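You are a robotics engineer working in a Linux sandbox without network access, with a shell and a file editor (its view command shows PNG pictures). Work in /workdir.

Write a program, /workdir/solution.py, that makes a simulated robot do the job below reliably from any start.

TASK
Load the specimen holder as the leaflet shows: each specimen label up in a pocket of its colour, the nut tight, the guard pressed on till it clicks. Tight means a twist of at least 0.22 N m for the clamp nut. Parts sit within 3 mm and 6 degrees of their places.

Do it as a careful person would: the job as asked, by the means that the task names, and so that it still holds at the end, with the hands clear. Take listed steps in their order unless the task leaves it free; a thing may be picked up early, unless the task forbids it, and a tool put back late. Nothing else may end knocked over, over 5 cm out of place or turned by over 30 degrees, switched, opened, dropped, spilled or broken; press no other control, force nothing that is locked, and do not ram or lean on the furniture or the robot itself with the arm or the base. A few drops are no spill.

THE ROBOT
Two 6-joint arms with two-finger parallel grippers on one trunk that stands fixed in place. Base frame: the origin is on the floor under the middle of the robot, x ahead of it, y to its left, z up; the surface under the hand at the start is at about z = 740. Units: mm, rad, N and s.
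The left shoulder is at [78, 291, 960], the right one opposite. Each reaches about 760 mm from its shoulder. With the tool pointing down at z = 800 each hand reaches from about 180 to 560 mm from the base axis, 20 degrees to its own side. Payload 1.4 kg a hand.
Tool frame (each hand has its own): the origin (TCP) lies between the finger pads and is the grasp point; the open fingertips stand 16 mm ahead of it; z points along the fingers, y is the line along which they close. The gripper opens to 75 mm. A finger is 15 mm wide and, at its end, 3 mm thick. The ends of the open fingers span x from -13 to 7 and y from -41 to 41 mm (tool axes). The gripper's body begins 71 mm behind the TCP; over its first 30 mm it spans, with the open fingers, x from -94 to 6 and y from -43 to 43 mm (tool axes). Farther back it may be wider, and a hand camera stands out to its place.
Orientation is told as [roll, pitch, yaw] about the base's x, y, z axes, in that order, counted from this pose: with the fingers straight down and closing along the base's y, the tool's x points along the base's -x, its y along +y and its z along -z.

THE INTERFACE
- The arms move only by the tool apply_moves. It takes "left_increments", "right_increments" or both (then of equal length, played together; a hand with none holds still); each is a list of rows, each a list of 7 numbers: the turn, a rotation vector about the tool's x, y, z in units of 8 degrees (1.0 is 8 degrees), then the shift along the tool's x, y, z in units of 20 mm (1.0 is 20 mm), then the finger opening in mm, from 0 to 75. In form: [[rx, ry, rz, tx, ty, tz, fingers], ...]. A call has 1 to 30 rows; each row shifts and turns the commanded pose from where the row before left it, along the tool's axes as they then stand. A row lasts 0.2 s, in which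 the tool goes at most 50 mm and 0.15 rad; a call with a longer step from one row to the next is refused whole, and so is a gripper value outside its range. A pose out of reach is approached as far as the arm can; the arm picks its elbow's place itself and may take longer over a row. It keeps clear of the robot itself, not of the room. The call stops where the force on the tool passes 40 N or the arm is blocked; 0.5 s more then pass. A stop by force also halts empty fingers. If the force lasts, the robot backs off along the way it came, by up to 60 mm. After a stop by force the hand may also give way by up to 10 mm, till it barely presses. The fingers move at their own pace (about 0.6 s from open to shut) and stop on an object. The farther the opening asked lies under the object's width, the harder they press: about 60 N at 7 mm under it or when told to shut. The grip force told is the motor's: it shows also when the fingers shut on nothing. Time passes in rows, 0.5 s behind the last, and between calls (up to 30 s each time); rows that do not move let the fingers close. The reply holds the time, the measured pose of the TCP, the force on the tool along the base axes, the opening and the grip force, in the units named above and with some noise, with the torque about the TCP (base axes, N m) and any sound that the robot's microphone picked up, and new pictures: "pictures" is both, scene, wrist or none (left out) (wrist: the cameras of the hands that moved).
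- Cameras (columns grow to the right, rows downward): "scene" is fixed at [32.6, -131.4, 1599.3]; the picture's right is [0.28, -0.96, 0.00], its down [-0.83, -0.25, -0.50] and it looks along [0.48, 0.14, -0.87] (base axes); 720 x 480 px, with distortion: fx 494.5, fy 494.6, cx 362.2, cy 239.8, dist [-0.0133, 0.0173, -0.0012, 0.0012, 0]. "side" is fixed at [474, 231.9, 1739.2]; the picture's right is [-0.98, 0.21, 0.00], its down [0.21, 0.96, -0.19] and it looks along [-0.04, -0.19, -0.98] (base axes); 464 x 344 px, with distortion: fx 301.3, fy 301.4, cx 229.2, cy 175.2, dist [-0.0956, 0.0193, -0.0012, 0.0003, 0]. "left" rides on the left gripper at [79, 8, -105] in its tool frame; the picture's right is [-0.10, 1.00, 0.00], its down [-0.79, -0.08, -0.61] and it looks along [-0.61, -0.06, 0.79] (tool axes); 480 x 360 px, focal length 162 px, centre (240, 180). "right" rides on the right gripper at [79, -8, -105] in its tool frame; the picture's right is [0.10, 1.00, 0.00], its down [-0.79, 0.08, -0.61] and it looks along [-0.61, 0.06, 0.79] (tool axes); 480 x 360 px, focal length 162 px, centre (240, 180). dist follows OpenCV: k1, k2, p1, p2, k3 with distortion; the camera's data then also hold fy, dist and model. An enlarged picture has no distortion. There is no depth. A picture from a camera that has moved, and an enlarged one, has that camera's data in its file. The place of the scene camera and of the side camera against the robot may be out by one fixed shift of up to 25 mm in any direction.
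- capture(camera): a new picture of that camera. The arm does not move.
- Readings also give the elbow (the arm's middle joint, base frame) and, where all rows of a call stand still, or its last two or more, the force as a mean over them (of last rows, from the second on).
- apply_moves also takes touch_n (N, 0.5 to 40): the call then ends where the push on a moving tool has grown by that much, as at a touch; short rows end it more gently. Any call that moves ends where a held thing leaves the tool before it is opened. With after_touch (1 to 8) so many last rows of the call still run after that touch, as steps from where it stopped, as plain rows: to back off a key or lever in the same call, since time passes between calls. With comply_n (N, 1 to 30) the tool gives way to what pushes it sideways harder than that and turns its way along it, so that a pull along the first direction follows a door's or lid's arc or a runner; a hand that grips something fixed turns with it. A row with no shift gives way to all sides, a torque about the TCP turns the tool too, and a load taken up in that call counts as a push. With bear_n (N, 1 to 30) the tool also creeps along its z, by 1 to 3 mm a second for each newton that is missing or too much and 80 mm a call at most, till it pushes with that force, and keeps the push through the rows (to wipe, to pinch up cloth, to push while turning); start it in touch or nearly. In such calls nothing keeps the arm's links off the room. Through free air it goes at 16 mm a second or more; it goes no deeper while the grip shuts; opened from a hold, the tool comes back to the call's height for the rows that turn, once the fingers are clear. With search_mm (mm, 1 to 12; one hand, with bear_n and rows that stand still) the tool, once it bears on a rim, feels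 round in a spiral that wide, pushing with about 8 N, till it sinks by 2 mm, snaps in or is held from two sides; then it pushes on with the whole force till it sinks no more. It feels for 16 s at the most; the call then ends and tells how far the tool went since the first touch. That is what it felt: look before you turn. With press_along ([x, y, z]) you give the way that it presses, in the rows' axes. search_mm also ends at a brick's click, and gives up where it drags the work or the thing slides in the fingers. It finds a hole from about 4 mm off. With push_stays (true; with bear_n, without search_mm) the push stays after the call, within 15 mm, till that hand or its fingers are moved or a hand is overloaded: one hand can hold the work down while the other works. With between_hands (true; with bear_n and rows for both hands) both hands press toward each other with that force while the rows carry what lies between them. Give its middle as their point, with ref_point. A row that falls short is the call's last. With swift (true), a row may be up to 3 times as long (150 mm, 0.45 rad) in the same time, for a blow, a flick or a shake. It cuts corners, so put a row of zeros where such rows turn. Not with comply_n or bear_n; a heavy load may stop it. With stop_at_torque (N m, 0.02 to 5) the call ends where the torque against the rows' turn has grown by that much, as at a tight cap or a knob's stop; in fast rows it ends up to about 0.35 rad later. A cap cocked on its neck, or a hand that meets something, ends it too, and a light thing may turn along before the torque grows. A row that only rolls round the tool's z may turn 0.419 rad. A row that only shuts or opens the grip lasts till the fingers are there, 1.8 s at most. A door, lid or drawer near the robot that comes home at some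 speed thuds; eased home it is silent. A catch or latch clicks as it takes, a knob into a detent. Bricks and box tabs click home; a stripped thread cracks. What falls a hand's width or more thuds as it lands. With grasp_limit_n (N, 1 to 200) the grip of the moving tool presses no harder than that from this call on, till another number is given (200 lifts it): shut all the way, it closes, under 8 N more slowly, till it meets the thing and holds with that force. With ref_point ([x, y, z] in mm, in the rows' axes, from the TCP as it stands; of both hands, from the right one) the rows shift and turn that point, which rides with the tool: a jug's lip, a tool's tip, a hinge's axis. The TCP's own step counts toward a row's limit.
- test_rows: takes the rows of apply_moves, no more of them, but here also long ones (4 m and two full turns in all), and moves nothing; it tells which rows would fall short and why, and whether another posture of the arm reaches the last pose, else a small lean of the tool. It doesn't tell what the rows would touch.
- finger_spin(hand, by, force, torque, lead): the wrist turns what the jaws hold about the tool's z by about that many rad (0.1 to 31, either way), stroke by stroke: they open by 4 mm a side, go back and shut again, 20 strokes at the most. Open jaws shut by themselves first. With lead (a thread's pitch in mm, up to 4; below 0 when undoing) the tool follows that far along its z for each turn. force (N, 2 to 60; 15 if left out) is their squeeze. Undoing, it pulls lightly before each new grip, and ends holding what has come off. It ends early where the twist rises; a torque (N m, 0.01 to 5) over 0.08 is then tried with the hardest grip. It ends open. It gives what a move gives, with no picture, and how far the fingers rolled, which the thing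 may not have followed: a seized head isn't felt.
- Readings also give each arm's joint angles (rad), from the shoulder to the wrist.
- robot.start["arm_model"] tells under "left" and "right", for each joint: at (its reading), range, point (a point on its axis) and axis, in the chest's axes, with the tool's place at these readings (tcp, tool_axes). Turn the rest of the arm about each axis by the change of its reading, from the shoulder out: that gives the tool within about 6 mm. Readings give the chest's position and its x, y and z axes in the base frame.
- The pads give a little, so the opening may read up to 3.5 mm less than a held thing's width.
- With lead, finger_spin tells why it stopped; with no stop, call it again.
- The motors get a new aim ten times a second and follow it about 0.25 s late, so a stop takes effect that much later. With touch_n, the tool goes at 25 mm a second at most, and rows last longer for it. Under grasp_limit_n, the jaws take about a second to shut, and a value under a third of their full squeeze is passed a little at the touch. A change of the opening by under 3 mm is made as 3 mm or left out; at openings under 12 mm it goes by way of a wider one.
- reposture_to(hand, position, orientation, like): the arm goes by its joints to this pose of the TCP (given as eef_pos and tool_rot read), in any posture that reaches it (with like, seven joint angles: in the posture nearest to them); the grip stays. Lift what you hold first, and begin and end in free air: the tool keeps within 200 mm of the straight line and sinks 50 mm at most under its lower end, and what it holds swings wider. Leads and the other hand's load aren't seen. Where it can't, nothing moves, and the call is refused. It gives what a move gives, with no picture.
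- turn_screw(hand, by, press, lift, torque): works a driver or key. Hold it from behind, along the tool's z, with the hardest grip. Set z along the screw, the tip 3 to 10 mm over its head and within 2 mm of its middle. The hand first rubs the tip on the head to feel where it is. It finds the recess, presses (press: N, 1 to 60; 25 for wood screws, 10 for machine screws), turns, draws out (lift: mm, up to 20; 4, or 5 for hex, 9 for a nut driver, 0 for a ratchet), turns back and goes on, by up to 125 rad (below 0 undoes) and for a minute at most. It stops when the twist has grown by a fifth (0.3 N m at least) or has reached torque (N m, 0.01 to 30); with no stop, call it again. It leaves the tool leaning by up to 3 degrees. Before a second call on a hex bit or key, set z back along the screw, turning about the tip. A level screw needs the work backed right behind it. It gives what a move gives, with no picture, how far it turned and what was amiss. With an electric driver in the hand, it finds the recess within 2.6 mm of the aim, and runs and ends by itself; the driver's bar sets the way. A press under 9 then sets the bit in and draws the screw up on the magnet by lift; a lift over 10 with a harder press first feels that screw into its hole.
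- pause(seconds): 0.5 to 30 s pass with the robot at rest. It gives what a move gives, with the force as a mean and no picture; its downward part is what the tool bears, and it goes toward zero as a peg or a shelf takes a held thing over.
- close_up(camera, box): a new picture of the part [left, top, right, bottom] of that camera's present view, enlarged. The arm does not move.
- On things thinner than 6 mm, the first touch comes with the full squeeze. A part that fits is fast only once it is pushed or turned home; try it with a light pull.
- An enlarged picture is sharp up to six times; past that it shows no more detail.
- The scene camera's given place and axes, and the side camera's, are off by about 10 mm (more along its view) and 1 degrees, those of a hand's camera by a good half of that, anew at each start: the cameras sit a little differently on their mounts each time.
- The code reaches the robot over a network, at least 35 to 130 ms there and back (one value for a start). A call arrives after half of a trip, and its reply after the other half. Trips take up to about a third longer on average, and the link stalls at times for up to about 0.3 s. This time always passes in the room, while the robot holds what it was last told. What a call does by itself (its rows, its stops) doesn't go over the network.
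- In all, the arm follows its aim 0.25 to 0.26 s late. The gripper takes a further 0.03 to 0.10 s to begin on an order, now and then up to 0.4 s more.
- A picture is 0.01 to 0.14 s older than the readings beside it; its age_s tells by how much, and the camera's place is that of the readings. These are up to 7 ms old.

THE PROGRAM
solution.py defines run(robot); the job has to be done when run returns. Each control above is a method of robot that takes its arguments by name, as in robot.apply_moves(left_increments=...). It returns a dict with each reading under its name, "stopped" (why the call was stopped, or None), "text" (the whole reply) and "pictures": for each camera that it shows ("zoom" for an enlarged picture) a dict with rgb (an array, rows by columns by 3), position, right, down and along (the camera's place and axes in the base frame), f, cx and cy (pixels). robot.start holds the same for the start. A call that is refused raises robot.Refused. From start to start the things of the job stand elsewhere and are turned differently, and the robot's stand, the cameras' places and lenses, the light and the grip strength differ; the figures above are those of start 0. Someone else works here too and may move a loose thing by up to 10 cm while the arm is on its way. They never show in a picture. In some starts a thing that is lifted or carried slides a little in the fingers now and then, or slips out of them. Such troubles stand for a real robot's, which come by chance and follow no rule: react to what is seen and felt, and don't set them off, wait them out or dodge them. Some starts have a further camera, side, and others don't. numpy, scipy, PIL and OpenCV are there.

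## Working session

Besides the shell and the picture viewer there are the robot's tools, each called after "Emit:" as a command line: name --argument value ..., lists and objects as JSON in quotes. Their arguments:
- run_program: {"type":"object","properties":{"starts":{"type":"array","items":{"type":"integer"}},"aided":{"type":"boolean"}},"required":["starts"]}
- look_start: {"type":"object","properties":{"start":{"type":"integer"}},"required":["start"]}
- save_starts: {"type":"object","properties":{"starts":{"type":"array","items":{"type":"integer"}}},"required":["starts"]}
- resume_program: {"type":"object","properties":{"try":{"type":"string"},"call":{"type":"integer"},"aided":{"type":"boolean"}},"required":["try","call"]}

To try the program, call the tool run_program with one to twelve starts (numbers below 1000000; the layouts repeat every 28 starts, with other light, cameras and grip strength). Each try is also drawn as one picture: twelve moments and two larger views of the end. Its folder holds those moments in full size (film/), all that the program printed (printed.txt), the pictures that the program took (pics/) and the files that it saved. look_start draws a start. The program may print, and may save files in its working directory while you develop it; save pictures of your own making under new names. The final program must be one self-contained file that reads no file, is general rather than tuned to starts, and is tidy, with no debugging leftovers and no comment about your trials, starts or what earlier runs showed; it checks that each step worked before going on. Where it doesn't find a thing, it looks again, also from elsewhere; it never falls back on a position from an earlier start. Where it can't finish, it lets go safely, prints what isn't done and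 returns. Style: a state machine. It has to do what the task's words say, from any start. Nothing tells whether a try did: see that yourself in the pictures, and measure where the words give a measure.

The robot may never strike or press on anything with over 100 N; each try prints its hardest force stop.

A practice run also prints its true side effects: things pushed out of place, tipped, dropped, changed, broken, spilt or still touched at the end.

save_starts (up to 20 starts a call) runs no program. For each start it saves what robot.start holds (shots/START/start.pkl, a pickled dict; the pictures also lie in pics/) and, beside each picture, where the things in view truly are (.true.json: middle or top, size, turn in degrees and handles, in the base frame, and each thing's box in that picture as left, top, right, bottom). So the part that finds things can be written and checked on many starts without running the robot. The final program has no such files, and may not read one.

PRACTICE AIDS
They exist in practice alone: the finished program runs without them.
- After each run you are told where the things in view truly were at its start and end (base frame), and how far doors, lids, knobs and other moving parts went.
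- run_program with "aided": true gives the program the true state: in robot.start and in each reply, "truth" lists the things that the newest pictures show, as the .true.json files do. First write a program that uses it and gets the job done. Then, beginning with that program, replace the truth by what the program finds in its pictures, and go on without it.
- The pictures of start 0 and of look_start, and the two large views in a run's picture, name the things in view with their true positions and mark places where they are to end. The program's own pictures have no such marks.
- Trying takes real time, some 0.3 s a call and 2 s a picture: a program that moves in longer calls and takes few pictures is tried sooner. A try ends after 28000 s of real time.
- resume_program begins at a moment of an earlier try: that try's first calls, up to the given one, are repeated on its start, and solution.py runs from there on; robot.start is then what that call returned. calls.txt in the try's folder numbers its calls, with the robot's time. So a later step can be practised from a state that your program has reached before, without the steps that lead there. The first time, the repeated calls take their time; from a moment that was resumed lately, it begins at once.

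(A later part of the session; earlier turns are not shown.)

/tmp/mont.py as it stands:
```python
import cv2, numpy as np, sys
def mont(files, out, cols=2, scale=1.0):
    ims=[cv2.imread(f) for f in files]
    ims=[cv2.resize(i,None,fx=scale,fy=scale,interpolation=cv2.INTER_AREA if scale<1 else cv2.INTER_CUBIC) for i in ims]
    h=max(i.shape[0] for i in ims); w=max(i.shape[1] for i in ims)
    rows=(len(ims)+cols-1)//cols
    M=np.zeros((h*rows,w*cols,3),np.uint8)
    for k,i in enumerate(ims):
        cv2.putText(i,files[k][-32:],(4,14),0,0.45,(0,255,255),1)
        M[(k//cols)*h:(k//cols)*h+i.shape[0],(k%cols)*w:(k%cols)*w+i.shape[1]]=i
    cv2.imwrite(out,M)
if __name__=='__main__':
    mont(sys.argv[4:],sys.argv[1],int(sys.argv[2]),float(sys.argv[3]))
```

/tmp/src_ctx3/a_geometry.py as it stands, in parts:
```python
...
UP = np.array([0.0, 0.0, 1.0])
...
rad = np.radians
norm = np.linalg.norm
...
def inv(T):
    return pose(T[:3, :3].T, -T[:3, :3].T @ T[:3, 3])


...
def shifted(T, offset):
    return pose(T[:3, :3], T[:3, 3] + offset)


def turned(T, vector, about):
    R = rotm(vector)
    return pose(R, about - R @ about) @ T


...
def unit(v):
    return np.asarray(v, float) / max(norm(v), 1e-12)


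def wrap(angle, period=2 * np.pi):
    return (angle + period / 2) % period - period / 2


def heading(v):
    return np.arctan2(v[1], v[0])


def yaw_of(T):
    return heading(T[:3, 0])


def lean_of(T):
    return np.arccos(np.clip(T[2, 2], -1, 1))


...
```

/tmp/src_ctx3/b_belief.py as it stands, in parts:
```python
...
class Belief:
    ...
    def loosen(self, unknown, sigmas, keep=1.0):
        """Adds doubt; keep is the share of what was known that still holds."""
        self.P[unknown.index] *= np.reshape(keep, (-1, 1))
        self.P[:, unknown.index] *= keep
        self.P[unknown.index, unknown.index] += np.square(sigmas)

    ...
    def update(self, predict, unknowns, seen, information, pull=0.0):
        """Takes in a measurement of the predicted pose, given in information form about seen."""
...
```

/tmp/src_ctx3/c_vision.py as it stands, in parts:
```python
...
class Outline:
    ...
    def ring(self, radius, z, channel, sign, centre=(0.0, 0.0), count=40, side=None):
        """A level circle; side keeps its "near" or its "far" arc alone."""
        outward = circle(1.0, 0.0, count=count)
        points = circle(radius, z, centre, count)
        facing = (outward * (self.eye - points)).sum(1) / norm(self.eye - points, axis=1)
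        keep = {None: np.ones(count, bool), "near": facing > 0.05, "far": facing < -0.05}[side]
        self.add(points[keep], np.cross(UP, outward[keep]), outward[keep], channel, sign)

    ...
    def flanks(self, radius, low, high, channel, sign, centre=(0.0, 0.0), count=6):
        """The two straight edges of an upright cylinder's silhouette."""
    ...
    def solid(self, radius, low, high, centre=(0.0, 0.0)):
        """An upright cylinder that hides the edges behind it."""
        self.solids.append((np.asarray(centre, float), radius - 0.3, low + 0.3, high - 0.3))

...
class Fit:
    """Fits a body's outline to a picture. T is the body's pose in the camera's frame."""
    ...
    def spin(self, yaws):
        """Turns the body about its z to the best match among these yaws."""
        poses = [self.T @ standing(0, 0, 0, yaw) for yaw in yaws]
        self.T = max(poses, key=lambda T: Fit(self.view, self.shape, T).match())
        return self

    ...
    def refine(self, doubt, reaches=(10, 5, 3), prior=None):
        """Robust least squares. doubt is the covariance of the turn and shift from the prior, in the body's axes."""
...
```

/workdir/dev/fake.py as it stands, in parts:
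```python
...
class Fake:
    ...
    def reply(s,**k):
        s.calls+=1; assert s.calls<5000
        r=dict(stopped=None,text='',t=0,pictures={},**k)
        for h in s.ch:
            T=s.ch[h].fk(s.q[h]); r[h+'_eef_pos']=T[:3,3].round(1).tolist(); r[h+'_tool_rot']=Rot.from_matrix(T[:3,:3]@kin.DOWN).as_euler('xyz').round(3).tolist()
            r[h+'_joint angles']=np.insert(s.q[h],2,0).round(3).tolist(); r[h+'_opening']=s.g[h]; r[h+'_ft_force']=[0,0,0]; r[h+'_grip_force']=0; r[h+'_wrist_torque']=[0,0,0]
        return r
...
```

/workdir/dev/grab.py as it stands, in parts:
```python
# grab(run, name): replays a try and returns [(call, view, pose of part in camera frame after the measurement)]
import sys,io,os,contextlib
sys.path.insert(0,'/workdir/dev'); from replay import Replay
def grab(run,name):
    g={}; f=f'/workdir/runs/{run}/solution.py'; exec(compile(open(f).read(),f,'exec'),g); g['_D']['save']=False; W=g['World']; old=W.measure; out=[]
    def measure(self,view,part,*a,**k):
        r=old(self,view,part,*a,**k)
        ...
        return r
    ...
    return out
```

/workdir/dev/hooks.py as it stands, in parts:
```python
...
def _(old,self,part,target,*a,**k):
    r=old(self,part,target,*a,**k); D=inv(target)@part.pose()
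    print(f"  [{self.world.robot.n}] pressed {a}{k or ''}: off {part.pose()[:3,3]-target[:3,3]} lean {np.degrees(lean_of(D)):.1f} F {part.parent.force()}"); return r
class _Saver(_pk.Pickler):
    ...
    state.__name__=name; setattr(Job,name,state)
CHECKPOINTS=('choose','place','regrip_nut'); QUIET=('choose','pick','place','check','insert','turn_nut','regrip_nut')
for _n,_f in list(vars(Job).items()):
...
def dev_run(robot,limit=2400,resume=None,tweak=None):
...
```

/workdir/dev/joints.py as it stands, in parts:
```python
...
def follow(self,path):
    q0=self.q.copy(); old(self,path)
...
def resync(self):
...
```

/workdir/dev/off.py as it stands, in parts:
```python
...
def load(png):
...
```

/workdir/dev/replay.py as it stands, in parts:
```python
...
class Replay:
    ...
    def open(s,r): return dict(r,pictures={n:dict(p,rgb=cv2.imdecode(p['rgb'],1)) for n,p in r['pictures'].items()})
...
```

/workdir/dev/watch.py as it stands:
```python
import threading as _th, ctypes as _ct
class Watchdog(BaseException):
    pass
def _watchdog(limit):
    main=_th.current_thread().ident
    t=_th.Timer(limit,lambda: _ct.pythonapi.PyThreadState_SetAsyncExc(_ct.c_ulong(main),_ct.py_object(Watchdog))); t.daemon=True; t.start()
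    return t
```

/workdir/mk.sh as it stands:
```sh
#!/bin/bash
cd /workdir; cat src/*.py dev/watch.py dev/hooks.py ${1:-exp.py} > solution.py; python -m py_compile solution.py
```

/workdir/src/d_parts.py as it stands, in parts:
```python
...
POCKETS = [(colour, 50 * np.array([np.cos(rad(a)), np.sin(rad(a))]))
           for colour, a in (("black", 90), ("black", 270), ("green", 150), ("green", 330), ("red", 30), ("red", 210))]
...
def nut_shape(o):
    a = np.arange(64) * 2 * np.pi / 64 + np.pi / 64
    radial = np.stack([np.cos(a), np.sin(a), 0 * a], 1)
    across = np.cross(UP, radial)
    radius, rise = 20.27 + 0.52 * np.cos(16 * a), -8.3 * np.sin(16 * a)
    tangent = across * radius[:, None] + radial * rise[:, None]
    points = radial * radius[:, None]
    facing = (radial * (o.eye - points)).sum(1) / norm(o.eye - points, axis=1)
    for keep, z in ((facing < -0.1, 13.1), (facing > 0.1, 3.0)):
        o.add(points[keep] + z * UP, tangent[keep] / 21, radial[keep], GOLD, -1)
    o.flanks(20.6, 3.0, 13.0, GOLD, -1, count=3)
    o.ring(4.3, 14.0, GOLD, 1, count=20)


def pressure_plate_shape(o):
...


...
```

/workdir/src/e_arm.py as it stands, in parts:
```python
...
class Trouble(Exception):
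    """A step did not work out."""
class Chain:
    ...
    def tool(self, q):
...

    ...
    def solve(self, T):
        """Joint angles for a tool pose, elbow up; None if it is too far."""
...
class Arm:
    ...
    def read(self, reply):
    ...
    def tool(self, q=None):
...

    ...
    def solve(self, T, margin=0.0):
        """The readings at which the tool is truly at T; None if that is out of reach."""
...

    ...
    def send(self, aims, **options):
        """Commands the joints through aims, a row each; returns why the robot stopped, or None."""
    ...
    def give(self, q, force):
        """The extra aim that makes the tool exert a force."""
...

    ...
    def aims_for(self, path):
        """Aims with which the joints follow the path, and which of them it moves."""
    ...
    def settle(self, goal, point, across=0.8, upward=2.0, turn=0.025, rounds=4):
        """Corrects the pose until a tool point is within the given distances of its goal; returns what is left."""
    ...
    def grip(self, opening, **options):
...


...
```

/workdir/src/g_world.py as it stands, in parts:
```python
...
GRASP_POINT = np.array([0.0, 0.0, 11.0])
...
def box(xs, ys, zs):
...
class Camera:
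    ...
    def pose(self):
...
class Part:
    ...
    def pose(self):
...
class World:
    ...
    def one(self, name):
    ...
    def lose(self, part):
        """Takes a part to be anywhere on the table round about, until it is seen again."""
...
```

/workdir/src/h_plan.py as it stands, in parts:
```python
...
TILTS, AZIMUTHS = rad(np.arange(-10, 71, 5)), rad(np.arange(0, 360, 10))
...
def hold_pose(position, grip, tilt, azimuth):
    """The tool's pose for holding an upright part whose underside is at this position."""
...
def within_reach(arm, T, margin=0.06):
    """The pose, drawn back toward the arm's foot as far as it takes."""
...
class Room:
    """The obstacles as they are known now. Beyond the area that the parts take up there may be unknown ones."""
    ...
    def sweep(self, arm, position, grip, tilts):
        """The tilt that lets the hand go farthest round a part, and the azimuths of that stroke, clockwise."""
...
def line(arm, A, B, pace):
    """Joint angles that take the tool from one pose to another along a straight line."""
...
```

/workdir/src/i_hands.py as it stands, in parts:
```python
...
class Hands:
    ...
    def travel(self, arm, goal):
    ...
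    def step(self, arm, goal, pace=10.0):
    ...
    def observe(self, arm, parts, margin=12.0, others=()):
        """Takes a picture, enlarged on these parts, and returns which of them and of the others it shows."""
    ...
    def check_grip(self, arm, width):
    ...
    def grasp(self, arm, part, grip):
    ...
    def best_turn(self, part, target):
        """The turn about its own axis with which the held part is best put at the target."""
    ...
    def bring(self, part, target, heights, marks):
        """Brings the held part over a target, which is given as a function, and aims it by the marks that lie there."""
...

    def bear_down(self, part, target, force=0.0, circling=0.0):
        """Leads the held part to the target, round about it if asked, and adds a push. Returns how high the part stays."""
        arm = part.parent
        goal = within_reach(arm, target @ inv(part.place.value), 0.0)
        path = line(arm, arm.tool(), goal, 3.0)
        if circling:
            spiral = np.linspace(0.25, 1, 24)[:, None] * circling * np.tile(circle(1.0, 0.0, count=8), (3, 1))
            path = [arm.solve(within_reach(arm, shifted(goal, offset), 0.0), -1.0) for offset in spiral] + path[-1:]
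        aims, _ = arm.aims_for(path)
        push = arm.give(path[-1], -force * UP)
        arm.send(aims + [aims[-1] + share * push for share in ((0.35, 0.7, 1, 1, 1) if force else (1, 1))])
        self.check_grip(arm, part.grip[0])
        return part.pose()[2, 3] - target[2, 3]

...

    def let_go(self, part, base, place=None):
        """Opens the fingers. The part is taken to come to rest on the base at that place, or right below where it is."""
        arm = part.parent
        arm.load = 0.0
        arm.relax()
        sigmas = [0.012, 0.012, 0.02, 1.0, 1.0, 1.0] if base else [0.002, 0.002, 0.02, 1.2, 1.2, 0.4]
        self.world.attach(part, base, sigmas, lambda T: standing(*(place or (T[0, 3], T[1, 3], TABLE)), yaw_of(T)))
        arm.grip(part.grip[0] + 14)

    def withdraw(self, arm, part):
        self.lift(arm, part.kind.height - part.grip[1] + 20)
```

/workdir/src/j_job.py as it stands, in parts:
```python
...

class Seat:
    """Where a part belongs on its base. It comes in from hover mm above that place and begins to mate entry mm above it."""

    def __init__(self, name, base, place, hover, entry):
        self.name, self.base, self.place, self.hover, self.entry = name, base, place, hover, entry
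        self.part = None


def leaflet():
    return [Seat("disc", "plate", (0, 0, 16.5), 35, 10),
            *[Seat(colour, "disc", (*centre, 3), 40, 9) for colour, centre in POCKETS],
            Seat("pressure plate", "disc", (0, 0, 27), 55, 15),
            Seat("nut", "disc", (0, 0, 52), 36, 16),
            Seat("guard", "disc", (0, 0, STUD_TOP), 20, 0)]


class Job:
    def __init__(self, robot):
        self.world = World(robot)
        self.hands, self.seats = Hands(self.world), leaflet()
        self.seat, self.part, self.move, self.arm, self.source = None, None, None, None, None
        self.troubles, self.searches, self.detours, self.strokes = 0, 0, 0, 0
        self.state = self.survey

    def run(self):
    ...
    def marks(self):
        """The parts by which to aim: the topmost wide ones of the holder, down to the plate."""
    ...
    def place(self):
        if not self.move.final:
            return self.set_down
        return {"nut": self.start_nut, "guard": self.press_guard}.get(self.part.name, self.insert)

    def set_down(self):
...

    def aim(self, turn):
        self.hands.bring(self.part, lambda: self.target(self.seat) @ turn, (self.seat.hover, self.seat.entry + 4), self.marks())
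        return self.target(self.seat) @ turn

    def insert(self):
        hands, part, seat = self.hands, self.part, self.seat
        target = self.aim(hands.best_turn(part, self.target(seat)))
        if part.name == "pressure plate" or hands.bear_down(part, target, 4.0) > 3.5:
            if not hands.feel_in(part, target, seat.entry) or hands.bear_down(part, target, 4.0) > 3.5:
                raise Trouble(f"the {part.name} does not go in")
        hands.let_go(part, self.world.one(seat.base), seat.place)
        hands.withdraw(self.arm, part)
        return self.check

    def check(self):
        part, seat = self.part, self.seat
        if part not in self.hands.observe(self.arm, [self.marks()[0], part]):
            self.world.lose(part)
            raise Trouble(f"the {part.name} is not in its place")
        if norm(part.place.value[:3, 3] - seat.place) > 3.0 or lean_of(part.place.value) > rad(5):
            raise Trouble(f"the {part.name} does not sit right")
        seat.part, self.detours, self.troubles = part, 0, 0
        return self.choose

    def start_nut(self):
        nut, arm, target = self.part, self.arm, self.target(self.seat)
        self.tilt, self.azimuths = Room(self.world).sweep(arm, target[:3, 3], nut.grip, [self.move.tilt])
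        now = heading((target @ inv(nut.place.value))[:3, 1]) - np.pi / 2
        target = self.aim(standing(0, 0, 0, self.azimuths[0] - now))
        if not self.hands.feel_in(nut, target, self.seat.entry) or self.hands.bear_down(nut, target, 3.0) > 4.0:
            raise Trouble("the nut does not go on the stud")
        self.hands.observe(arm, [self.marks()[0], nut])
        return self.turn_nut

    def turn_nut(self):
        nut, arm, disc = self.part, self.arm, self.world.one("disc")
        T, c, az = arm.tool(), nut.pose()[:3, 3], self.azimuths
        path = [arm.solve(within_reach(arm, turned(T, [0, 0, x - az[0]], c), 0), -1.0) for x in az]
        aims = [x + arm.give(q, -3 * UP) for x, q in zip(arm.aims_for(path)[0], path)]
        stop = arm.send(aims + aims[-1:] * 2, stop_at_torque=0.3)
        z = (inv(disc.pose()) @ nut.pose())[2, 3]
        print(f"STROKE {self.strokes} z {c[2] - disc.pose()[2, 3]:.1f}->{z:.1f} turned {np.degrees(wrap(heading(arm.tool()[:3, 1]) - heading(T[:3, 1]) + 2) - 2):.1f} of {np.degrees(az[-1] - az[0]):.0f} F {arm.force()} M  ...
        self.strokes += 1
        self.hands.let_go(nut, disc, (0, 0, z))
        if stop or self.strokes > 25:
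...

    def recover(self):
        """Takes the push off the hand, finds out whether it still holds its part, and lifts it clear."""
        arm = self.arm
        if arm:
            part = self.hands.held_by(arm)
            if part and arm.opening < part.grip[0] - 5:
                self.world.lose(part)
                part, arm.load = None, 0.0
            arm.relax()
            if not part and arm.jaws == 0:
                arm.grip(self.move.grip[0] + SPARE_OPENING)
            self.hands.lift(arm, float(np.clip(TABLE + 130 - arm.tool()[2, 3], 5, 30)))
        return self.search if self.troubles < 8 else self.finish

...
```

```bash
cd /workdir && grep -E '  X|held|Trouble' runs/021_start1/log.txt | cut -c1-260
```

```text
  [188] nut(held): sup 0.94 n 68 chi 1 moved [ 1.6  0.5 -0.5]
  [190] nut(held): sup 0.94 n 68 chi 0 moved [ 0.1  0.  -0.1]
  X [0 0] above [-0.3  0.1 21. ] down [ 1.1  0.7 11.8] IN F [ 0.2 -0.   0.8]
  X [1.5 0. ] above [ 2.2  0.  22. ] down [1.7 0.3 9. ] IN F [0.1 0.3 1.2]
  [207] stopped: stopped in row 2 (left hand): it sank and bears again, or is held from two sides; the commanded pose is now the measured one
  X [0.8 1.3] above [ 1.3  0.9 20.6] down [ 1.4  2.  14.1] rim F [1.3 0.1 4.8] search -> [3.  2.1 0.4] the left tool went since the first touch: [1.5, -0.4, -14.4] | stopped in row 2 (left hand): it sank and bears
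  X [-0.7  1.3] above [-0.7  1.6 19.9] down [ 0.4  2.  14.3] rim F [0.  0.1 3.9] search -> [ 0.5  2.5 12.5] the left tool went since the first touch: [0.2, 0.3, -0.2]
  X [-1.5  0. ] above [-1.4  0.4 20.7] down [-1.9 -0.2 14.1] rim F [0.1 0.6 3.9] search -> [-1.8  0.9 12.4] the left tool went since the first touch: [0.2, 0.3, -0.2]
  X [-0.8 -1.3] above [-1.5 -1.3 21.8] down [-1.8 -1.6 14.1] rim F [0.3 0.9 4.5] search -> [-1.5 -0.4 12.4] the left tool went since the first touch: [0.2, 0.3, -0.2]
  X [ 0.8 -1.3] above [-0.3 -1.5 21.3] down [ 0.9 -1.2 14.2] rim F [0.3 0.6 6. ] search -> [ 1.3 -1.  12.3] the left tool went since the first touch: [0.1, 0.2, -0.1]
  [239] stopped: stopped in row 2 (left hand): it sank and bears again, or is held from two sides; the commanded pose is now the measured one
  X [2.8 0. ] above [ 1.9 -0.2 20.6] down [ 2.9  0.3 13.9] rim F [1.8 0.6 6.6] search -> [ 2.8  1.9 -0.1] the left tool went since the first touch: [0.4, 1.4, -14.7] | stopped in row 2 (left hand): it sank and bears 
  X [2. 2.] above [ 2.4  1.8 19.4] down [ 3.3  2.1 11.5] IN F [ 0.3 -0.4  1.5]
  X [0.  2.8] above [-1.7  2.4 22.5] down [ 0.1  3.9 14. ] rim F [ 0.4 -0.5  3.3] search -> [-0.1  4.9 12.2] the left tool went since the first touch: [0.1, 0.3, 0.0]
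  X [-2.  2.] above [-2.   1.6 21.6] down [-1.4  1.9 13.7] rim F [0.9 0.9 5.1] search -> [-1.4  2.2 12. ] the left tool went since the first touch: [0.1, 0.2, -0.1]
  X [-2.8  0. ] above [-2.9  0.1 18.5] down [-1.3  0.6 13.9] rim F [-0.7  0.5  3.5] search -> [-1.   1.2 13.1] the left tool went since the first touch: [0.4, 0.2, -0.1]
  X [-2. -2.] above [-2.5 -2.2 19.6] down [-1.9 -1.7 13.8] rim F [0.4 0.2 3.3] search -> [-2.  -0.2 11.9] the left tool went since the first touch: [0.2, 0.4, -0.1]
  X [-0.  -2.8] above [-0.  -2.5 21.9] down [-1.  -3.  13.8] rim F [-2.3  0.1  3. ] search -> [-0.7 -2.  12.1] the left tool went since the first touch: [0.2, 0.4, -0.1]
  X [ 2. -2.] above [ 0.9 -2.3 21.6] down [ 2.5 -1.7 13.7] rim F [-1.4 -0.1  3.1] search -> [ 3.2 -1.4 13.3] the left tool went since the first touch: [0.5, 0.3, 0.0]
  [287] nut(held): sup 0.93 n 69 chi 14 moved [-0.5 -0.2  0. ]
```

```bash
cd /workdir && python tools/mont.py /tmp/m.png 2 1.1 runs/019_start1/o260.jpg runs/019_start1/o377.jpg runs/021_start1/o188.jpg runs/019_start1/o416.jpg
```

```text
(no output)
```

View /tmp/m.png

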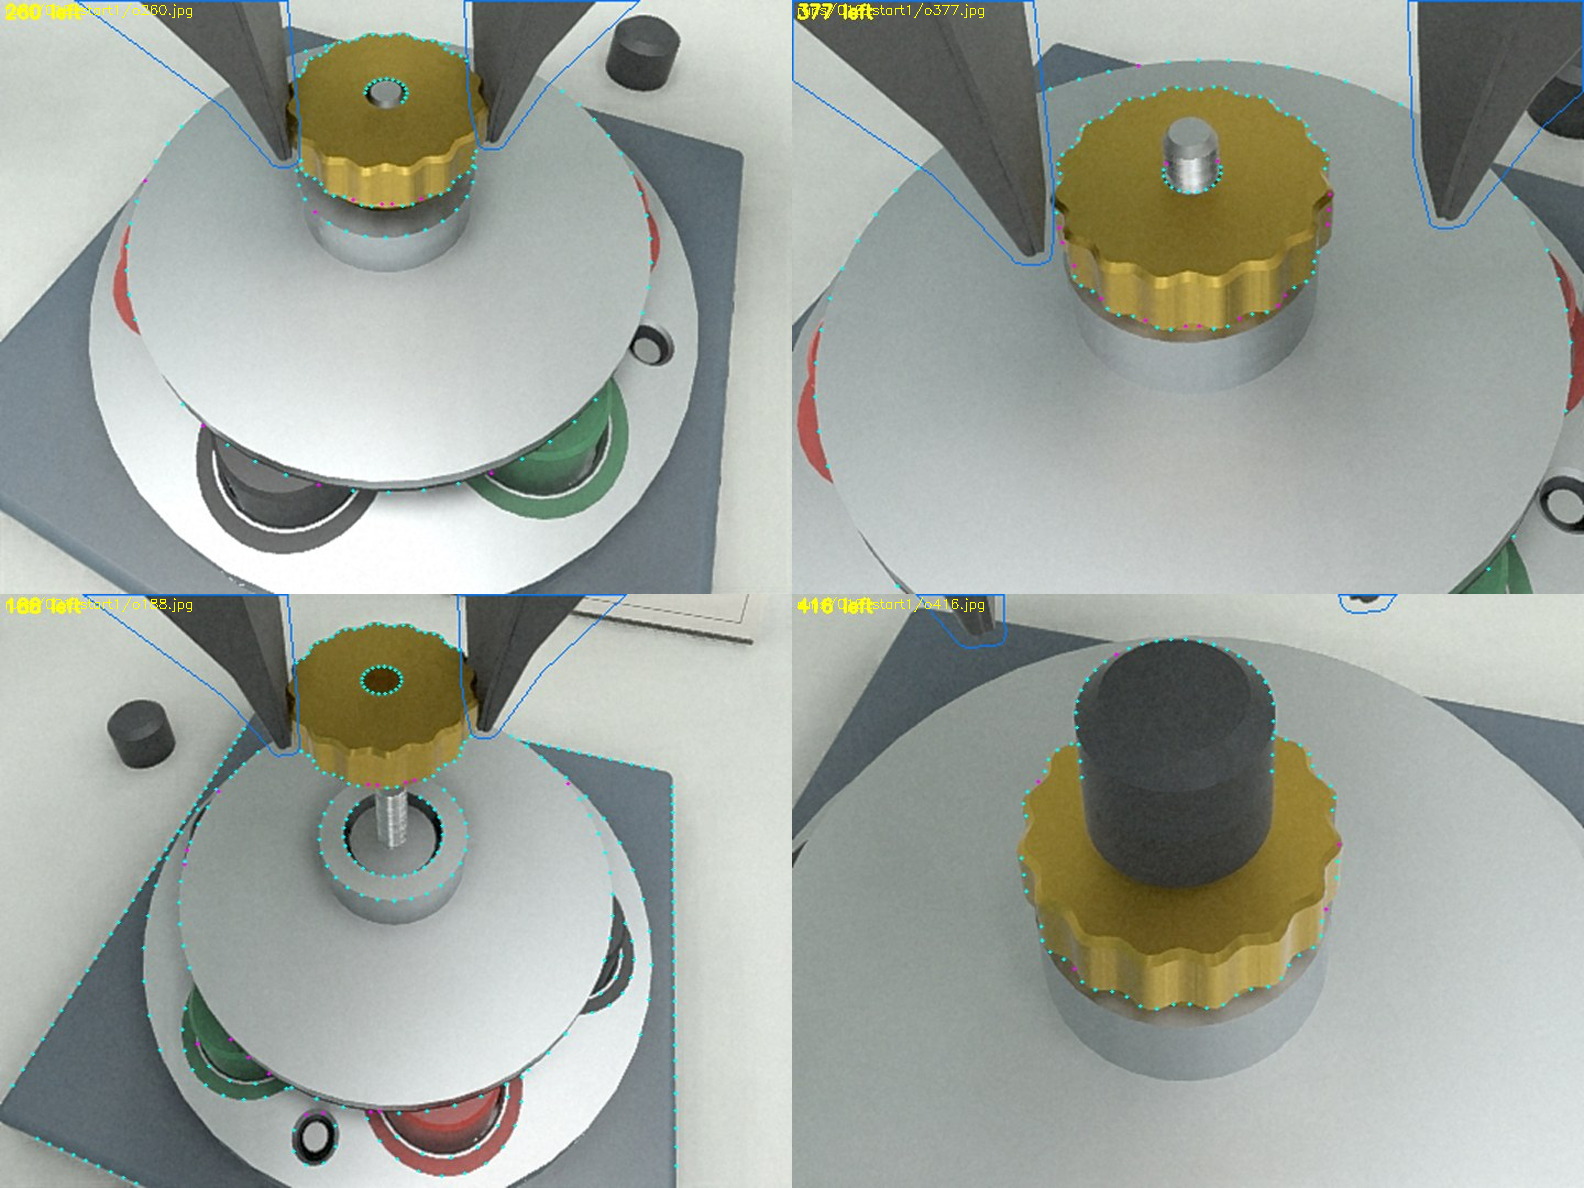

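```bash
cd /workdir && cat > /tmp/t3.py <<'E'
import sys,pickle; sys.path.insert(0,'/workdir/dev')
from grab import grab
import numpy as np
g={}; exec(''.join(open(f'/workdir/src/{n}').read() for n in ('a_geometry.py','c_vision.py','d_parts.py')),g); globals().update(g)
np.set_printoptions(precision=2,suppress=True,linewidth=200)
nut={n:(v,T) for n,v,T,ok in grab('019_start1','nut') if ok}
pp={n:(v,T) for n,v,T,ok in grab('019_start1','pressure plate') if ok}
def ppshape(o):
    pressure_plate_shape(o); o.solid(21,20,41)
for n in sorted(set(nut)&set(pp)):
    if n<260: continue
    v,Tn=nut[n]; Tp=pp[n][1]
    f=Fit(v,nut_shape,Tn).spin(rad(np.arange(-9,12,3.75))); f.refine(np.diag([.004,.004,.1,9,9,9])**2,(5,3,3,2))
    p=Fit(v,ppshape,Tp); p.refine(np.diag([.004,.004,.1,9,9,9])**2,(5,3,3,2))
    D=inv(p.T)@f.T; eye=inv(p.T)[:3,3]; d=unit(eye*[1,1,0]); 
    print(n,'toward',round(D[:3,3]@d,2),'side',round(np.cross(d,D[:3,3])[2],2),'z',round(D[2,3]+27,2),'range',round(norm(f.T[:3,3]),1),'elev',round(np.degrees(np.arctan2(eye[2]-D[2,3],norm(eye[:2]))),1),'sup',round(f.support,2),round(p.support,2),p.count,'pp moved',(inv(Tp)@p.T)[:3,3])
E
python /tmp/t3.py
```

```text
Traceback (most recent call last):
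  File "/tmp/t3.py", line 13, in <module>
    f=Fit(v,nut_shape,Tn).spin(rad(np.arange(-9,12,3.75))); f.refine(np.diag([.004,.004,.1,9,9,9])**2,(5,3,3,2))
                                                            ~~~~~~~~^^^^^^^^^^^^^^^^^^^^^^^^^^^^^^^^^^^^^^^^^^^^
  File "<string>", line 327, in refine
NameError: name 'twist' is not defined. Did you mean: 'trust'?
```

```bash
cd /workdir && sed -i "s/('a_geometry.py','c_vision.py','d_parts.py')/('a_geometry.py','b_belief.py','c_vision.py','d_parts.py')/" /tmp/t3.py && python /tmp/t3.py
```

```text
260 toward -1.97 side 0.54 z 51.74 range 147.3 elev 48.3 sup 0.94 0.89 45 pp moved [-0.1  0.1 -0.3]
267 toward -1.43 side 0.48 z 51.58 range 153.8 elev 48.7 sup 0.88 0.94 34 pp moved [ 0.1 -0.1  0.2]
276 toward -1.53 side 0.5 z 50.78 range 154.1 elev 48.9 sup 0.82 0.94 33 pp moved [ 0.1 -0.1  0.2]
285 toward -1.52 side 0.55 z 50.13 range 153.9 elev 48.8 sup 0.79 0.97 34 pp moved [ 0.1 -0.1  0.2]
295 toward -1.64 side 0.57 z 49.36 range 154.5 elev 48.2 sup 0.85 0.97 34 pp moved [ 0.1 -0.1  0.2]
307 toward -1.59 side 0.59 z 48.64 range 157.0 elev 48.4 sup 0.86 1.0 34 pp moved [ 0.1 -0.   0.1]
319 toward -1.52 side 0.65 z 48.03 range 157.1 elev 48.3 sup 0.77 0.97 34 pp moved [ 0.  -0.   0.1]
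329 toward -1.57 side 0.59 z 47.28 range 158.2 elev 48.5 sup 0.76 1.0 34 pp moved [ 0.1 -0.   0.1]
341 toward -1.47 side 0.68 z 46.63 range 159.2 elev 48.6 sup 0.75 1.0 34 pp moved [ 0. -0.  0.]
353 toward -1.62 side 0.66 z 45.79 range 159.1 elev 49.2 sup 0.82 0.97 35 pp moved [ 0.1 -0.1  0.1]
365 toward -1.57 side 0.73 z 45.24 range 158.8 elev 48.1 sup 0.81 0.97 33 pp moved [-0.   0.   0.1]
377 toward -1.62 side 0.72 z 44.52 range 160.6 elev 48.8 sup 0.74 1.0 34 pp moved [ 0.  -0.   0.1]
387 toward -1.63 side -0.25 z 44.43 range 161.7 elev 60.3 sup 0.88 0.81 54 pp moved [-0.2  0.1  0.1]
400 toward -1.78 side -0.18 z 44.59 range 186.0 elev 53.9 sup 0.72 0.82 39 pp moved [-0.3  0.  -0.1]
402 toward -0.4 side -0.21 z 46.9 range 167.5 elev 49.4 sup 0.42 0.96 25 pp moved [-0.4 -0.   0.1]
```

```bash
cd /workdir && python - <<'E'
import re
p='src/d_parts.py'; s=open(p).read()
s=s.replace("20.27 + 0.52 * np.cos(16 * a), -8.3 * np.sin(16 * a)","20.0 + 0.5 * np.cos(16 * a), -8.0 * np.sin(16 * a)").replace("o.flanks(20.6, 3.0, 13.0","o.flanks(20.3, 3.0, 13.0").replace("o.ring(4.3, 14.0","o.ring(4.25, 14.0").replace("(facing < -0.1, 13.1)","(facing < -0.1, 13.0)")
open(p,'w').write(s)
E
python /tmp/t3.py | cut -c1-60 | sed -n '1p;2p;6p;12,14p'
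cat > exp.py <<'E'
def tweak(job):
    def trial():
        nut,arm,hands=job.part,job.arm,job.hands
        arm.resync(); arm.lag[:]=0
        az=job.azimuths[6:-6]
        for stroke in range(4):
            now=heading(arm.tool()[:3,1])-np.pi/2
            way=now+np.linspace(0,wrap(az[0]-now-2)+2,25)
            arm.follow([arm.solve(within_reach(arm,hold_pose(nut.pose()[:3,3],nut.grip,job.tilt,x),0),-1.0) for x in way])
            hands.observe(arm,[nut],25.0,others=job.marks()[:1])
            print('  X nut',nut.place.value[:3,3],'plate yaw',np.degrees(yaw_of(job.world.one('plate').pose())).round(1))
            arm.settle(hold_pose(nut.pose()[:3,3],nut.grip,job.tilt,az[0]),GRASP_POINT,across=1.5,upward=2.5)
            hands.grasp(arm,nut,nut.grip); arm.load=0.0
            T,c=arm.tool(),nut.pose()[:3,3]; M=0
            for k in range(0,len(az)-2,2):
                path=[arm.solve(within_reach(arm,turned(T,[0,0,x-az[0]],c),0),-1.0) for x in az[k+1:k+3]]
                aims=[x+arm.give(q,-2*UP) for x,q in zip(arm.aims_for(path)[0],path)]
                stop=arm.send(aims+aims[-1:]*2); M=arm.reply['left_wrist_torque'][2]
                print(f"  X asked {np.degrees(az[0]-az[k+2]):.0f} got {-np.degrees(wrap(heading(arm.tool()[:3,1])-heading(T[:3,1])+2)-2):.1f} M {M} J6 {(arm.q-arm.aim)[5]*10:.2f} open {arm.opening} grip {arm.reply['left_grip_force']} {stop or ''}")
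                if stop or M>1.2 or 'heard' in arm.reply: break
            z=(inv(job.world.one('disc').pose())@nut.pose())[2,3]
            hands.let_go(nut,job.world.one('disc'),(0,0,z)); arm.resync()
            if stop or M>1.2: break
        hands.withdraw(arm,nut); hands.observe(arm,[job.marks()[0],nut])
        return None
    job.state=trial
def run(robot): dev_run(robot,resume='/workdir/runs/019_start1/ck0362.pkl',tweak=tweak)
E
./mk.sh; grep -n "^362\|^ *362\|^ *176" runs/019_start1/calls.txt | head; tail -2 runs/019_start1/calls.txt
```

```text
260 toward -0.66 side 0.53 z 53.08 range 145.4 elev 47.9 sup
267 toward -0.01 side 0.47 z 53.06 range 151.8 elev 48.3 sup
307 toward -0.21 side 0.58 z 50.11 range 155.0 elev 48.1 sup
377 toward -0.25 side 0.71 z 46.0 range 158.6 elev 48.4 sup 
387 toward -0.58 side -0.25 z 46.18 range 159.7 elev 60.0 su
400 toward -0.34 side -0.19 z 46.46 range 183.6 elev 53.5 su
176:176 339.7 s apply_moves
362:362 802.8 s apply_moves
416 924.7 s close_up
417 928.8 s apply_moves
```

```bash
cd /workdir && sed -i 's/20.0 + 0.5 \* np.cos(16 \* a)/19.95 + 0.5 * np.cos(16 * a)/' src/d_parts.py && ./mk.sh
```

```text
(no output)
```

Emit:
resume_program --try "019_start1" --call 362

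```text
start 1: the program ran to its end; ended at 1025 s after 91 calls; force stops 2, the hardest at 45 N; side effects: none; picture: runs/022_start1/film.png
truly, at the start (base frame, mm): loading plate middle [460.0, 435.0, 753.0], turned -91.0 degrees; holder disc middle [471.0, 747.0, 774.0], turned 125.0 degrees; black specimen middle [413.0, 226.0, 752.0], turned 28.0 degrees; green specimen middle [596.0, 399.0, 752.0], turned 168.0 degrees; red specimen middle [540.0, 286.0, 752.0], turned 108.0 degrees; black specimen middle [266.0, 380.0, 752.0], turned -161.0 degrees; green specimen middle [398.0, 98.0, 752.0], turned -92.0 degrees; red specimen middle [268.0, 259.0, 752.0], turned 60.0 degrees; pressure plate middle [268.0, 573.0, 749.0], turned 59.0 degrees; clamp nut middle [340.0, 132.0, 747.0], turned 93.0 degrees; thread guard middle [510.0, 563.0, 750.0], turned -37.0 degrees; red plug middle [260.0, 47.0, 747.0], turned 90.0 degrees; black plug middle [364.0, 27.0, 747.0], turned 90.0 degrees; yellow plug middle [312.0, -73.0, 747.0], turned 90.0 degrees; blue plug middle [416.0, -3.0, 747.0], turned 90.0 degrees; rectifier middle [575.0, -35.0, 791.0], turned -90.0 degrees
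truly, at the end (base frame, mm): loading plate middle [460.0, 435.0, 753.0], turned -91.0 degrees; holder disc middle [460.0, 434.0, 791.0], turned 89.0 degrees; black specimen middle [462.0, 484.0, 772.0], turned 95.0 degrees; green specimen middle [418.0, 460.0, 772.0], turned -150.0 degrees; red specimen middle [417.0, 411.0, 772.0], turned 158.0 degrees; black specimen middle [460.0, 385.0, 772.0], turned 147.0 degrees; green specimen middle [503.0, 408.0, 772.0], turned -75.0 degrees; pressure plate middle [461.0, 434.0, 793.0], turned 18.0 degrees; clamp nut middle [408.0, 533.0, 757.0], turned -113.0 degrees; thread guard middle [510.0, 563.0, 750.0], turned -37.0 degrees; red plug middle [260.0, 47.0, 747.0], turned 90.0 degrees; yellow plug middle [312.0, -73.0, 747.0], turned 90.0 degrees; black plug middle [364.0, 27.0, 747.0], turned 90.0 degrees; ammeter middle [550.0, -420.0, 804.0], turned -90.0 degrees; hull cell middle [555.0, -240.0, 811.0], turned -90.0 degrees; blue plug middle [416.0, -3.0, 747.0], turned 90.0 degrees
Trouble: the left fingers stand at 0 mm, not at 41
Trouble: the nut is not where it was
Trouble: the nut is not where it was
Trouble: the nut is not where it was
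Not done: nut, guard
calls 453 t 1025 cpu 30
```

```bash
cd /workdir && cut -c1-200 runs/022_start1/log.txt
```

```text
  [363] stopped: stopped (left hand): the force on the tool passed its limit at 40 N (the readings are from after the stop); the commanded pose is now the measured one
  [365] pressure plate: sup 0.87 n 39 chi 3 moved [2.5 0.1 0.7]
  [365] nut: sup 0.06 n 71 NOT FOUND
  X nut [ 0.   0.  44.8] plate yaw 88.7
  [369] settle [19.3 18.4 17.3] 13.2deg -> [18.9 21.9  7.7] 18.0deg in 4
Trouble: the left fingers stand at 0 mm, not at 41
== recover [370] t 813
== search [373] t 818
PICK nut [465.2 433.8] left grip (41, 2.5) tilt 10 az 20 cost 0.4 final True t 818
  [375] nut: sup 0.04 n 75 NOT FOUND
Trouble: the nut is not where it was
== recover [375] t 822
== search [377] t 826
== search [379] t 829
== search [382] t 835
== search [384] t 841
== search [387] t 849
== search [394] t 854
== search [396] t 864
== search [399] t 875
== search [402] t 886
PICK nut [416.6 535.6] left grip (41, 2.5) tilt 10 az 90 cost 1.3 final True t 886
  [404] nut: sup 0.22 n 82 NOT FOUND
Trouble: the nut is not where it was
== recover [404] t 894
== search [406] t 898
== search [408] t 900
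== search [412] t 908
== search [414] t 914
== search [417] t 922
== search [424] t 928
== search [426] t 937
== search [429] t 948
== search [432] t 959
== search [435] t 967
== search [438] t 976
== search [441] t 986
== search [444] t 995
== search [447] t 1004
PICK nut [414.4 537.4] left grip (41, 2.5) tilt -10 az 90 cost 2.8 final True t 1004
  [450] nut: sup 0.15 n 72 NOT FOUND
Trouble: the nut is not where it was
== recover [450] t 1014
== finish [452] t 1018
Not done: nut, guard
```

```bash
cd /workdir && python - <<'E'
import pickle
A=pickle.load(open('/workdir/runs/019_start1/rec.pkl','rb')); B=pickle.load(open('/workdir/runs/022_start1/rec.pkl','rb'))
for r in (A[362-186][2],B[0][2],B[1][2]): print(r['t'],r['left_eef_pos'],r['left_tool_rot'],r['left_opening'],r['left_joint angles'])
print(B[1][1])
E
sed -n '235,240p;360,365p' runs/022_start1/calls.txt; sed -n '235,240p' runs/019_start1/calls.txt
```

```text
802.8 [462.1, 439.0, 825.4] [0.045, -0.188, -1.402] 54.7 [-0.307, 0.661, 0.0, 1.548, 0.915, 1.379, -1.702]
795.0 [395.8, 522.8, 864.9] [0.426, -0.342, -0.903] 54.7 [-0.597, 0.241, 0.0, 2.103, 0.33, 1.292, -1.358]
796.6 [484.6, 461.3, 841.5] [0.213, -0.181, -1.318] 54.7 [-0.339, 0.602, 0.0, 1.599, 0.74, 1.377, -1.616]
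{'hand': 'left', 'position': [462.1, 439.0, 825.4], 'orientation': [0.04499999999999993, -0.18799999999999972, -1.402], 'like': [-0.307, 0.661, 0.0, 1.548, 0.915, 1.379, -1.702]}
235 470.9 s apply_moves
236 472.4 s apply_moves
237 478.4 s apply_moves
238 479.4 s apply_moves
239 480.9 s apply_moves
240 482.9 s apply_moves
360 792.8 s apply_moves
361 793.8 s apply_moves
362 795.0 s apply_moves
363 796.6 s reposture_to
364 802.9 s apply_moves
365 803.0 s close_up
235 470.6 s apply_moves
236 472.1 s apply_moves
237 474.8 s apply_moves
238 475.8 s apply_moves
239 477.0 s apply_moves
240 479.1 s apply_moves
```

View /workdir/runs/022_start1/film.png

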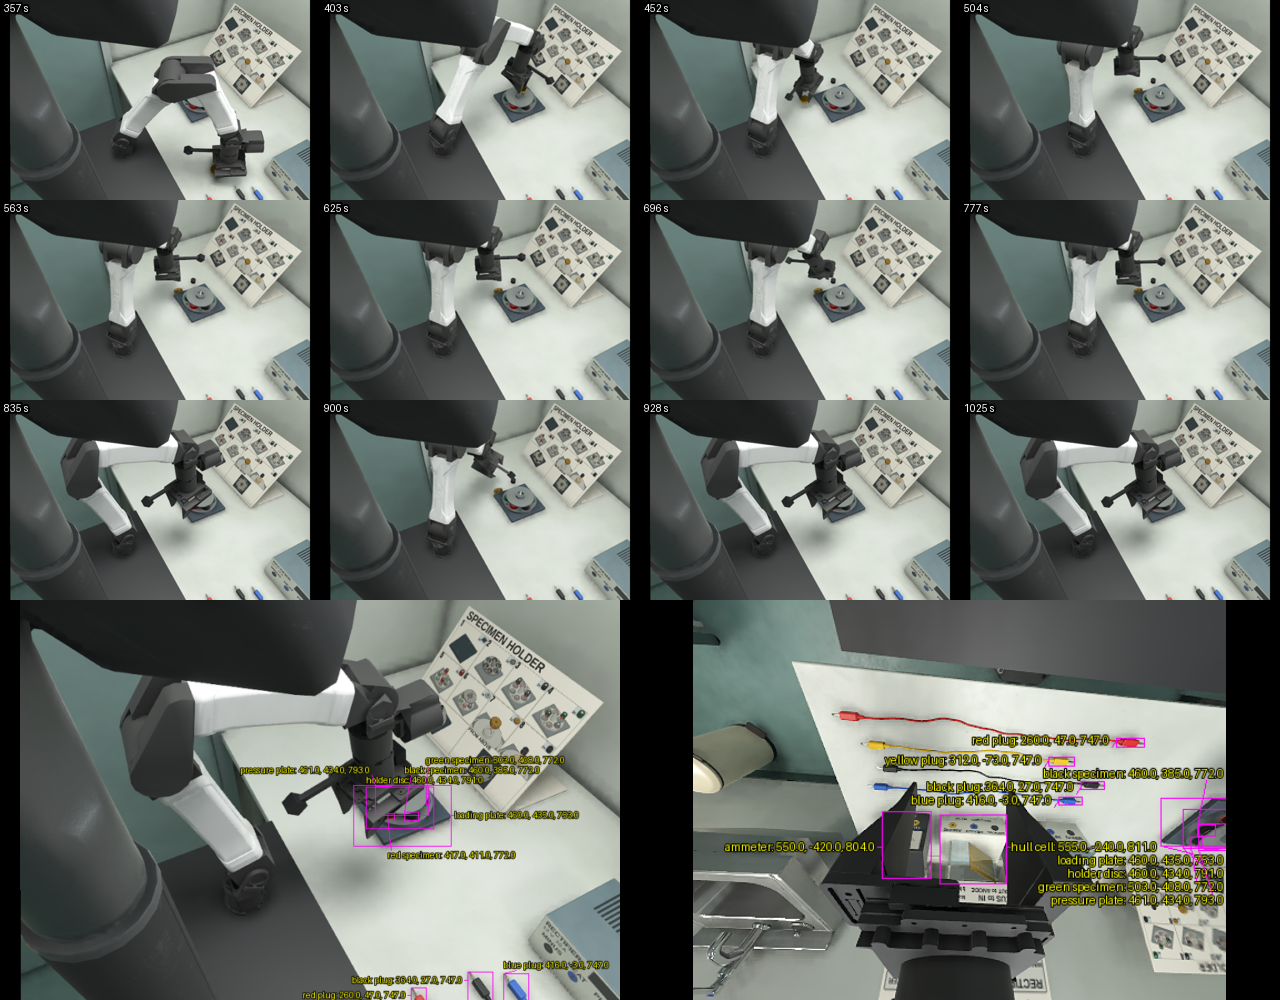

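```bash
cd /workdir && python - <<'E'
p='src/i_hands.py'; s=open(p).read()
a=s.index("    def bear_down("); b=s.index("    def let_go(")
s=s[:a]+'''    def bear_down(self, part, target, force=0.0, via=()):
        """Leads the held part to the target and adds a push. Returns where the part stays, from the target."""
        arm, path = part.parent, []
        poses = [arm.tool()] + [within_reach(arm, T @ inv(part.place.value), 0.0) for T in (*via, target)]
        for A, B in zip(poses, poses[1:]):
            path += line(arm, A, B, 3.0)
        aims, _ = arm.aims_for(path)
        push = arm.give(path[-1], -force * UP)
        arm.send(aims + [aims[-1] + share * push for share in ((0.35, 0.7, 1, 1, 1) if force else (1, 1))])
        self.check_grip(arm, part.grip[0])
        return (part.pose() - target)[:3, 3]

    def feel_in(self, part, mouth, play):
        """Taps the held part down, each time at the likeliest place left, until it sinks below the mouth."""
        places = box(*[np.arange(-5, 5.1, 0.5)] * 2, [0.0])
        catches = np.exp(-(norm(places[:, None] - places, axis=2) / play) ** 2 / 2)
        chance, via = (1 + (norm(places, axis=1) / 2.5) ** 2) ** -3, []
        for _ in range(14):
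            above = shifted(mouth, places[np.argmax(catches @ chance)] + 4 * UP)
            stays = self.bear_down(part, shifted(above, -12 * UP), via=via + [above])
            if stays[2] < 4.5:
                return
            tried = (part.pose() - mouth)[:3, 3] * [1, 1, 0]
            chance *= 1 - 0.9 * np.exp(-(norm(places - tried, axis=1) / (1.2 * play)) ** 4)
            via = [shifted(mouth, tried + 4 * UP)]
        raise Trouble(f"the {part.name} does not go in")

'''+s[b:]
s=s.replace("""        arm.grip(part.grip[0] + 14)
""","""        arm.grip(part.grip[0] + 14)
        arm.resync()
""")
open(p,'w').write(s)

p='src/j_job.py'; s=open(p).read()
a=s.index("class Seat"); b=s.index("class Job")
s=s[:a]+'''class Seat:
    """Where a part belongs on its base. It comes in from hover mm above that place and begins to mate
    entry mm above it, if it is no more than play mm aside."""

    def __init__(self, name, base, place, hover, entry, play):
        self.name, self.base, self.place, self.hover, self.entry, self.play = name, base, place, hover, entry, play
        self.part = None


def leaflet():
    return [Seat("disc", "plate", (0, 0, 16.5), 35, 9.5, 1.2),
            *[Seat(colour, "disc", (*centre, 3), 40, 9, 1.6) for colour, centre in POCKETS],
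            Seat("pressure plate", "disc", (0, 0, 27), 55, 15, 0.8),
            Seat("nut", "disc", (0, 0, 53), 35, 15, 0.8),
            Seat("guard", "disc", (0, 0, 60), 28, 8, 0.8)]


'''+s[b:]
a=s.index("    def aim("); b=s.index("    def recover(")
s=s[:a]+'''    def insert(self):
        hands, part, seat = self.hands, self.part, self.seat
        turn = hands.best_turn(part, self.target(seat))
        hands.bring(part, lambda: self.target(seat) @ turn, (seat.hover, seat.entry + 4), self.marks())
        hands.feel_in(part, shifted(self.target(seat), seat.entry * UP) @ turn, seat.play)
        return self.press_guard if part.name == "guard" else self.push_home

    def push_home(self):
        part, target = self.part, self.target(self.seat)
        if self.hands.bear_down(part, shifted(part.pose(), (target - part.pose())[2, 3] * UP), 4.0)[2] > 3.0:
            raise Trouble(f"the {part.name} does not go home")
        return self.release

    def press_guard(self):
        """Presses harder and harder, until the guard clicks."""
        guard, target = self.part, self.target(self.seat)
        target = shifted(guard.pose(), (target - guard.pose())[2, 3] * UP)
        for force in (10, 16, 21, 26, 31):
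            self.hands.bear_down(guard, target, force)
            if self.arm.reply.get("heard"):
                return self.release
        raise Trouble("the guard does not click")

    def release(self):
        self.hands.let_go(self.part, self.world.one(self.seat.base), self.seat.place)
        self.hands.withdraw(self.arm, self.part)
        return self.check

    def check(self):
        part, seat = self.part, self.seat
        if part not in self.hands.observe(self.arm, [self.marks()[0], part]):
            self.world.lose(part)
            raise Trouble(f"the {part.name} is not in its place")
        if norm(part.place.value[:3, 3] - seat.place) > 3.0 or lean_of(part.place.value) > rad(5):
            raise Trouble(f"the {part.name} does not sit right")
        if part.name == "nut":
            return self.plan_strokes
        seat.part, self.detours, self.troubles = part, 0, 0
        return self.choose

    def plan_strokes(self):
        self.tilt, self.azimuths = Room(self.world).sweep(self.arm, self.part.pose()[:3, 3], SCREWING_GRIP, TILTS[2::2])
        self.hands.travel(self.arm, shifted(hold_pose(self.part.pose()[:3, 3], SCREWING_GRIP, self.tilt, self.azimuths[0]), 25 * UP))
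        return self.grip_nut

    def grip_nut(self):
        nut, arm = self.part, self.arm
        if not self.hands.observe(arm, [nut, self.marks()[0]], 5.0):
            raise Trouble("the nut is not where it was")
        goal = hold_pose(nut.pose()[:3, 3], SCREWING_GRIP, self.tilt, self.azimuths[0])
        if arm.tool()[2, 3] > goal[2, 3] + 12:
            self.hands.step(arm, goal, 6.0)
        arm.settle(goal, GRASP_POINT, across=1.5, upward=2.0, turn=0.035)
        self.hands.grasp(arm, nut, SCREWING_GRIP)
        arm.load = 0.0
        return self.turn_nut

    def turn_nut(self):
        nut, arm, disc = self.part, self.arm, self.world.one("disc")
        T, c, az = arm.tool(), nut.pose()[:3, 3], self.azimuths
        path = [arm.solve(within_reach(arm, turned(T, [0, 0, x - az[0]], c), 0), -1.0) for x in az]
        z0, M, stop = (inv(disc.pose()) @ nut.pose())[2, 3], 0, None
        for k in range(1, len(path), 100 if z0 > 47.6 else 2):
            some = path[k:k + (100 if z0 > 47.6 else 2)]
            aims = [x + arm.give(q, -2 * UP) for x, q in zip(arm.aims_for(some)[0], some)]
            stop = arm.send(aims + aims[-1:] * 2); M = arm.reply[arm.hand + "_wrist_torque"][2]
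            print(f"  X z0 {z0:.1f} asked {np.degrees(az[0]-az[k+len(some)-1]):.0f} got {-np.degrees(wrap(heading(arm.tool()[:3,1])-heading(T[:3,1])+2)-2):.1f} M {M} J6 {(arm.q-arm.aim)[5]*10:.2f} open {arm.opening} F {arm.force()} {stop or ''}")
            if stop or M > 1.0 or "heard" in arm.reply: break
        self.strokes += 1
        self.hands.let_go(nut, disc, (0, 0, max(46, z0 - 1.25 * (az[0] - az[-1]) / 6.28)))
        if stop or M > 1.0 or self.strokes > 13:
            self.hands.withdraw(arm, nut)
            self.hands.observe(arm, [self.marks()[0], nut])
            self.seat.part = nut
            return self.choose
        arm.follow([arm.solve(within_reach(arm, hold_pose(nut.pose()[:3, 3], nut.grip, self.tilt, x), 0), -1.0) for x in self.azimuths[::-1]])
        return self.grip_nut

'''+s[b:]
s=s.replace('''        return {"nut": self.start_nut, "guard": self.press_guard}.get(self.part.name, self.insert)
''','''        return self.insert
''').replace("class Seat:","SCREWING_GRIP = (41, 4.0)\n\n\nclass Seat:")
open(p,'w').write(s)
p='dev/hooks.py'; s=open(p).read()
s=s.replace("CHECKPOINTS=('choose','place','regrip_nut'); QUIET=('choose','pick','place','check','insert','turn_nut','regrip_nut')","CHECKPOINTS=('choose','place','plan_strokes'); QUIET=('choose','pick','place','check','insert','turn_nut','grip_nut','push_home','release')")
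s=s.replace("""pressed {a}{k or ''}: off""","""pressed {a}: off""")
open(p,'w').write(s)
E
cat > exp.py <<'E'
def tweak(job):
    job.world.belief.loosen(job.part.place,[.01,.01,.01,2,2,2])
    for s,n in zip(job.seats,leaflet()): s.place,s.hover,s.entry,s.play=n.place,n.hover,n.entry,n.play
def run(robot): dev_run(robot,resume='/workdir/runs/017_start1/ck0186.pkl',tweak=tweak)
E
./mk.sh
```

```text
(no output)
```

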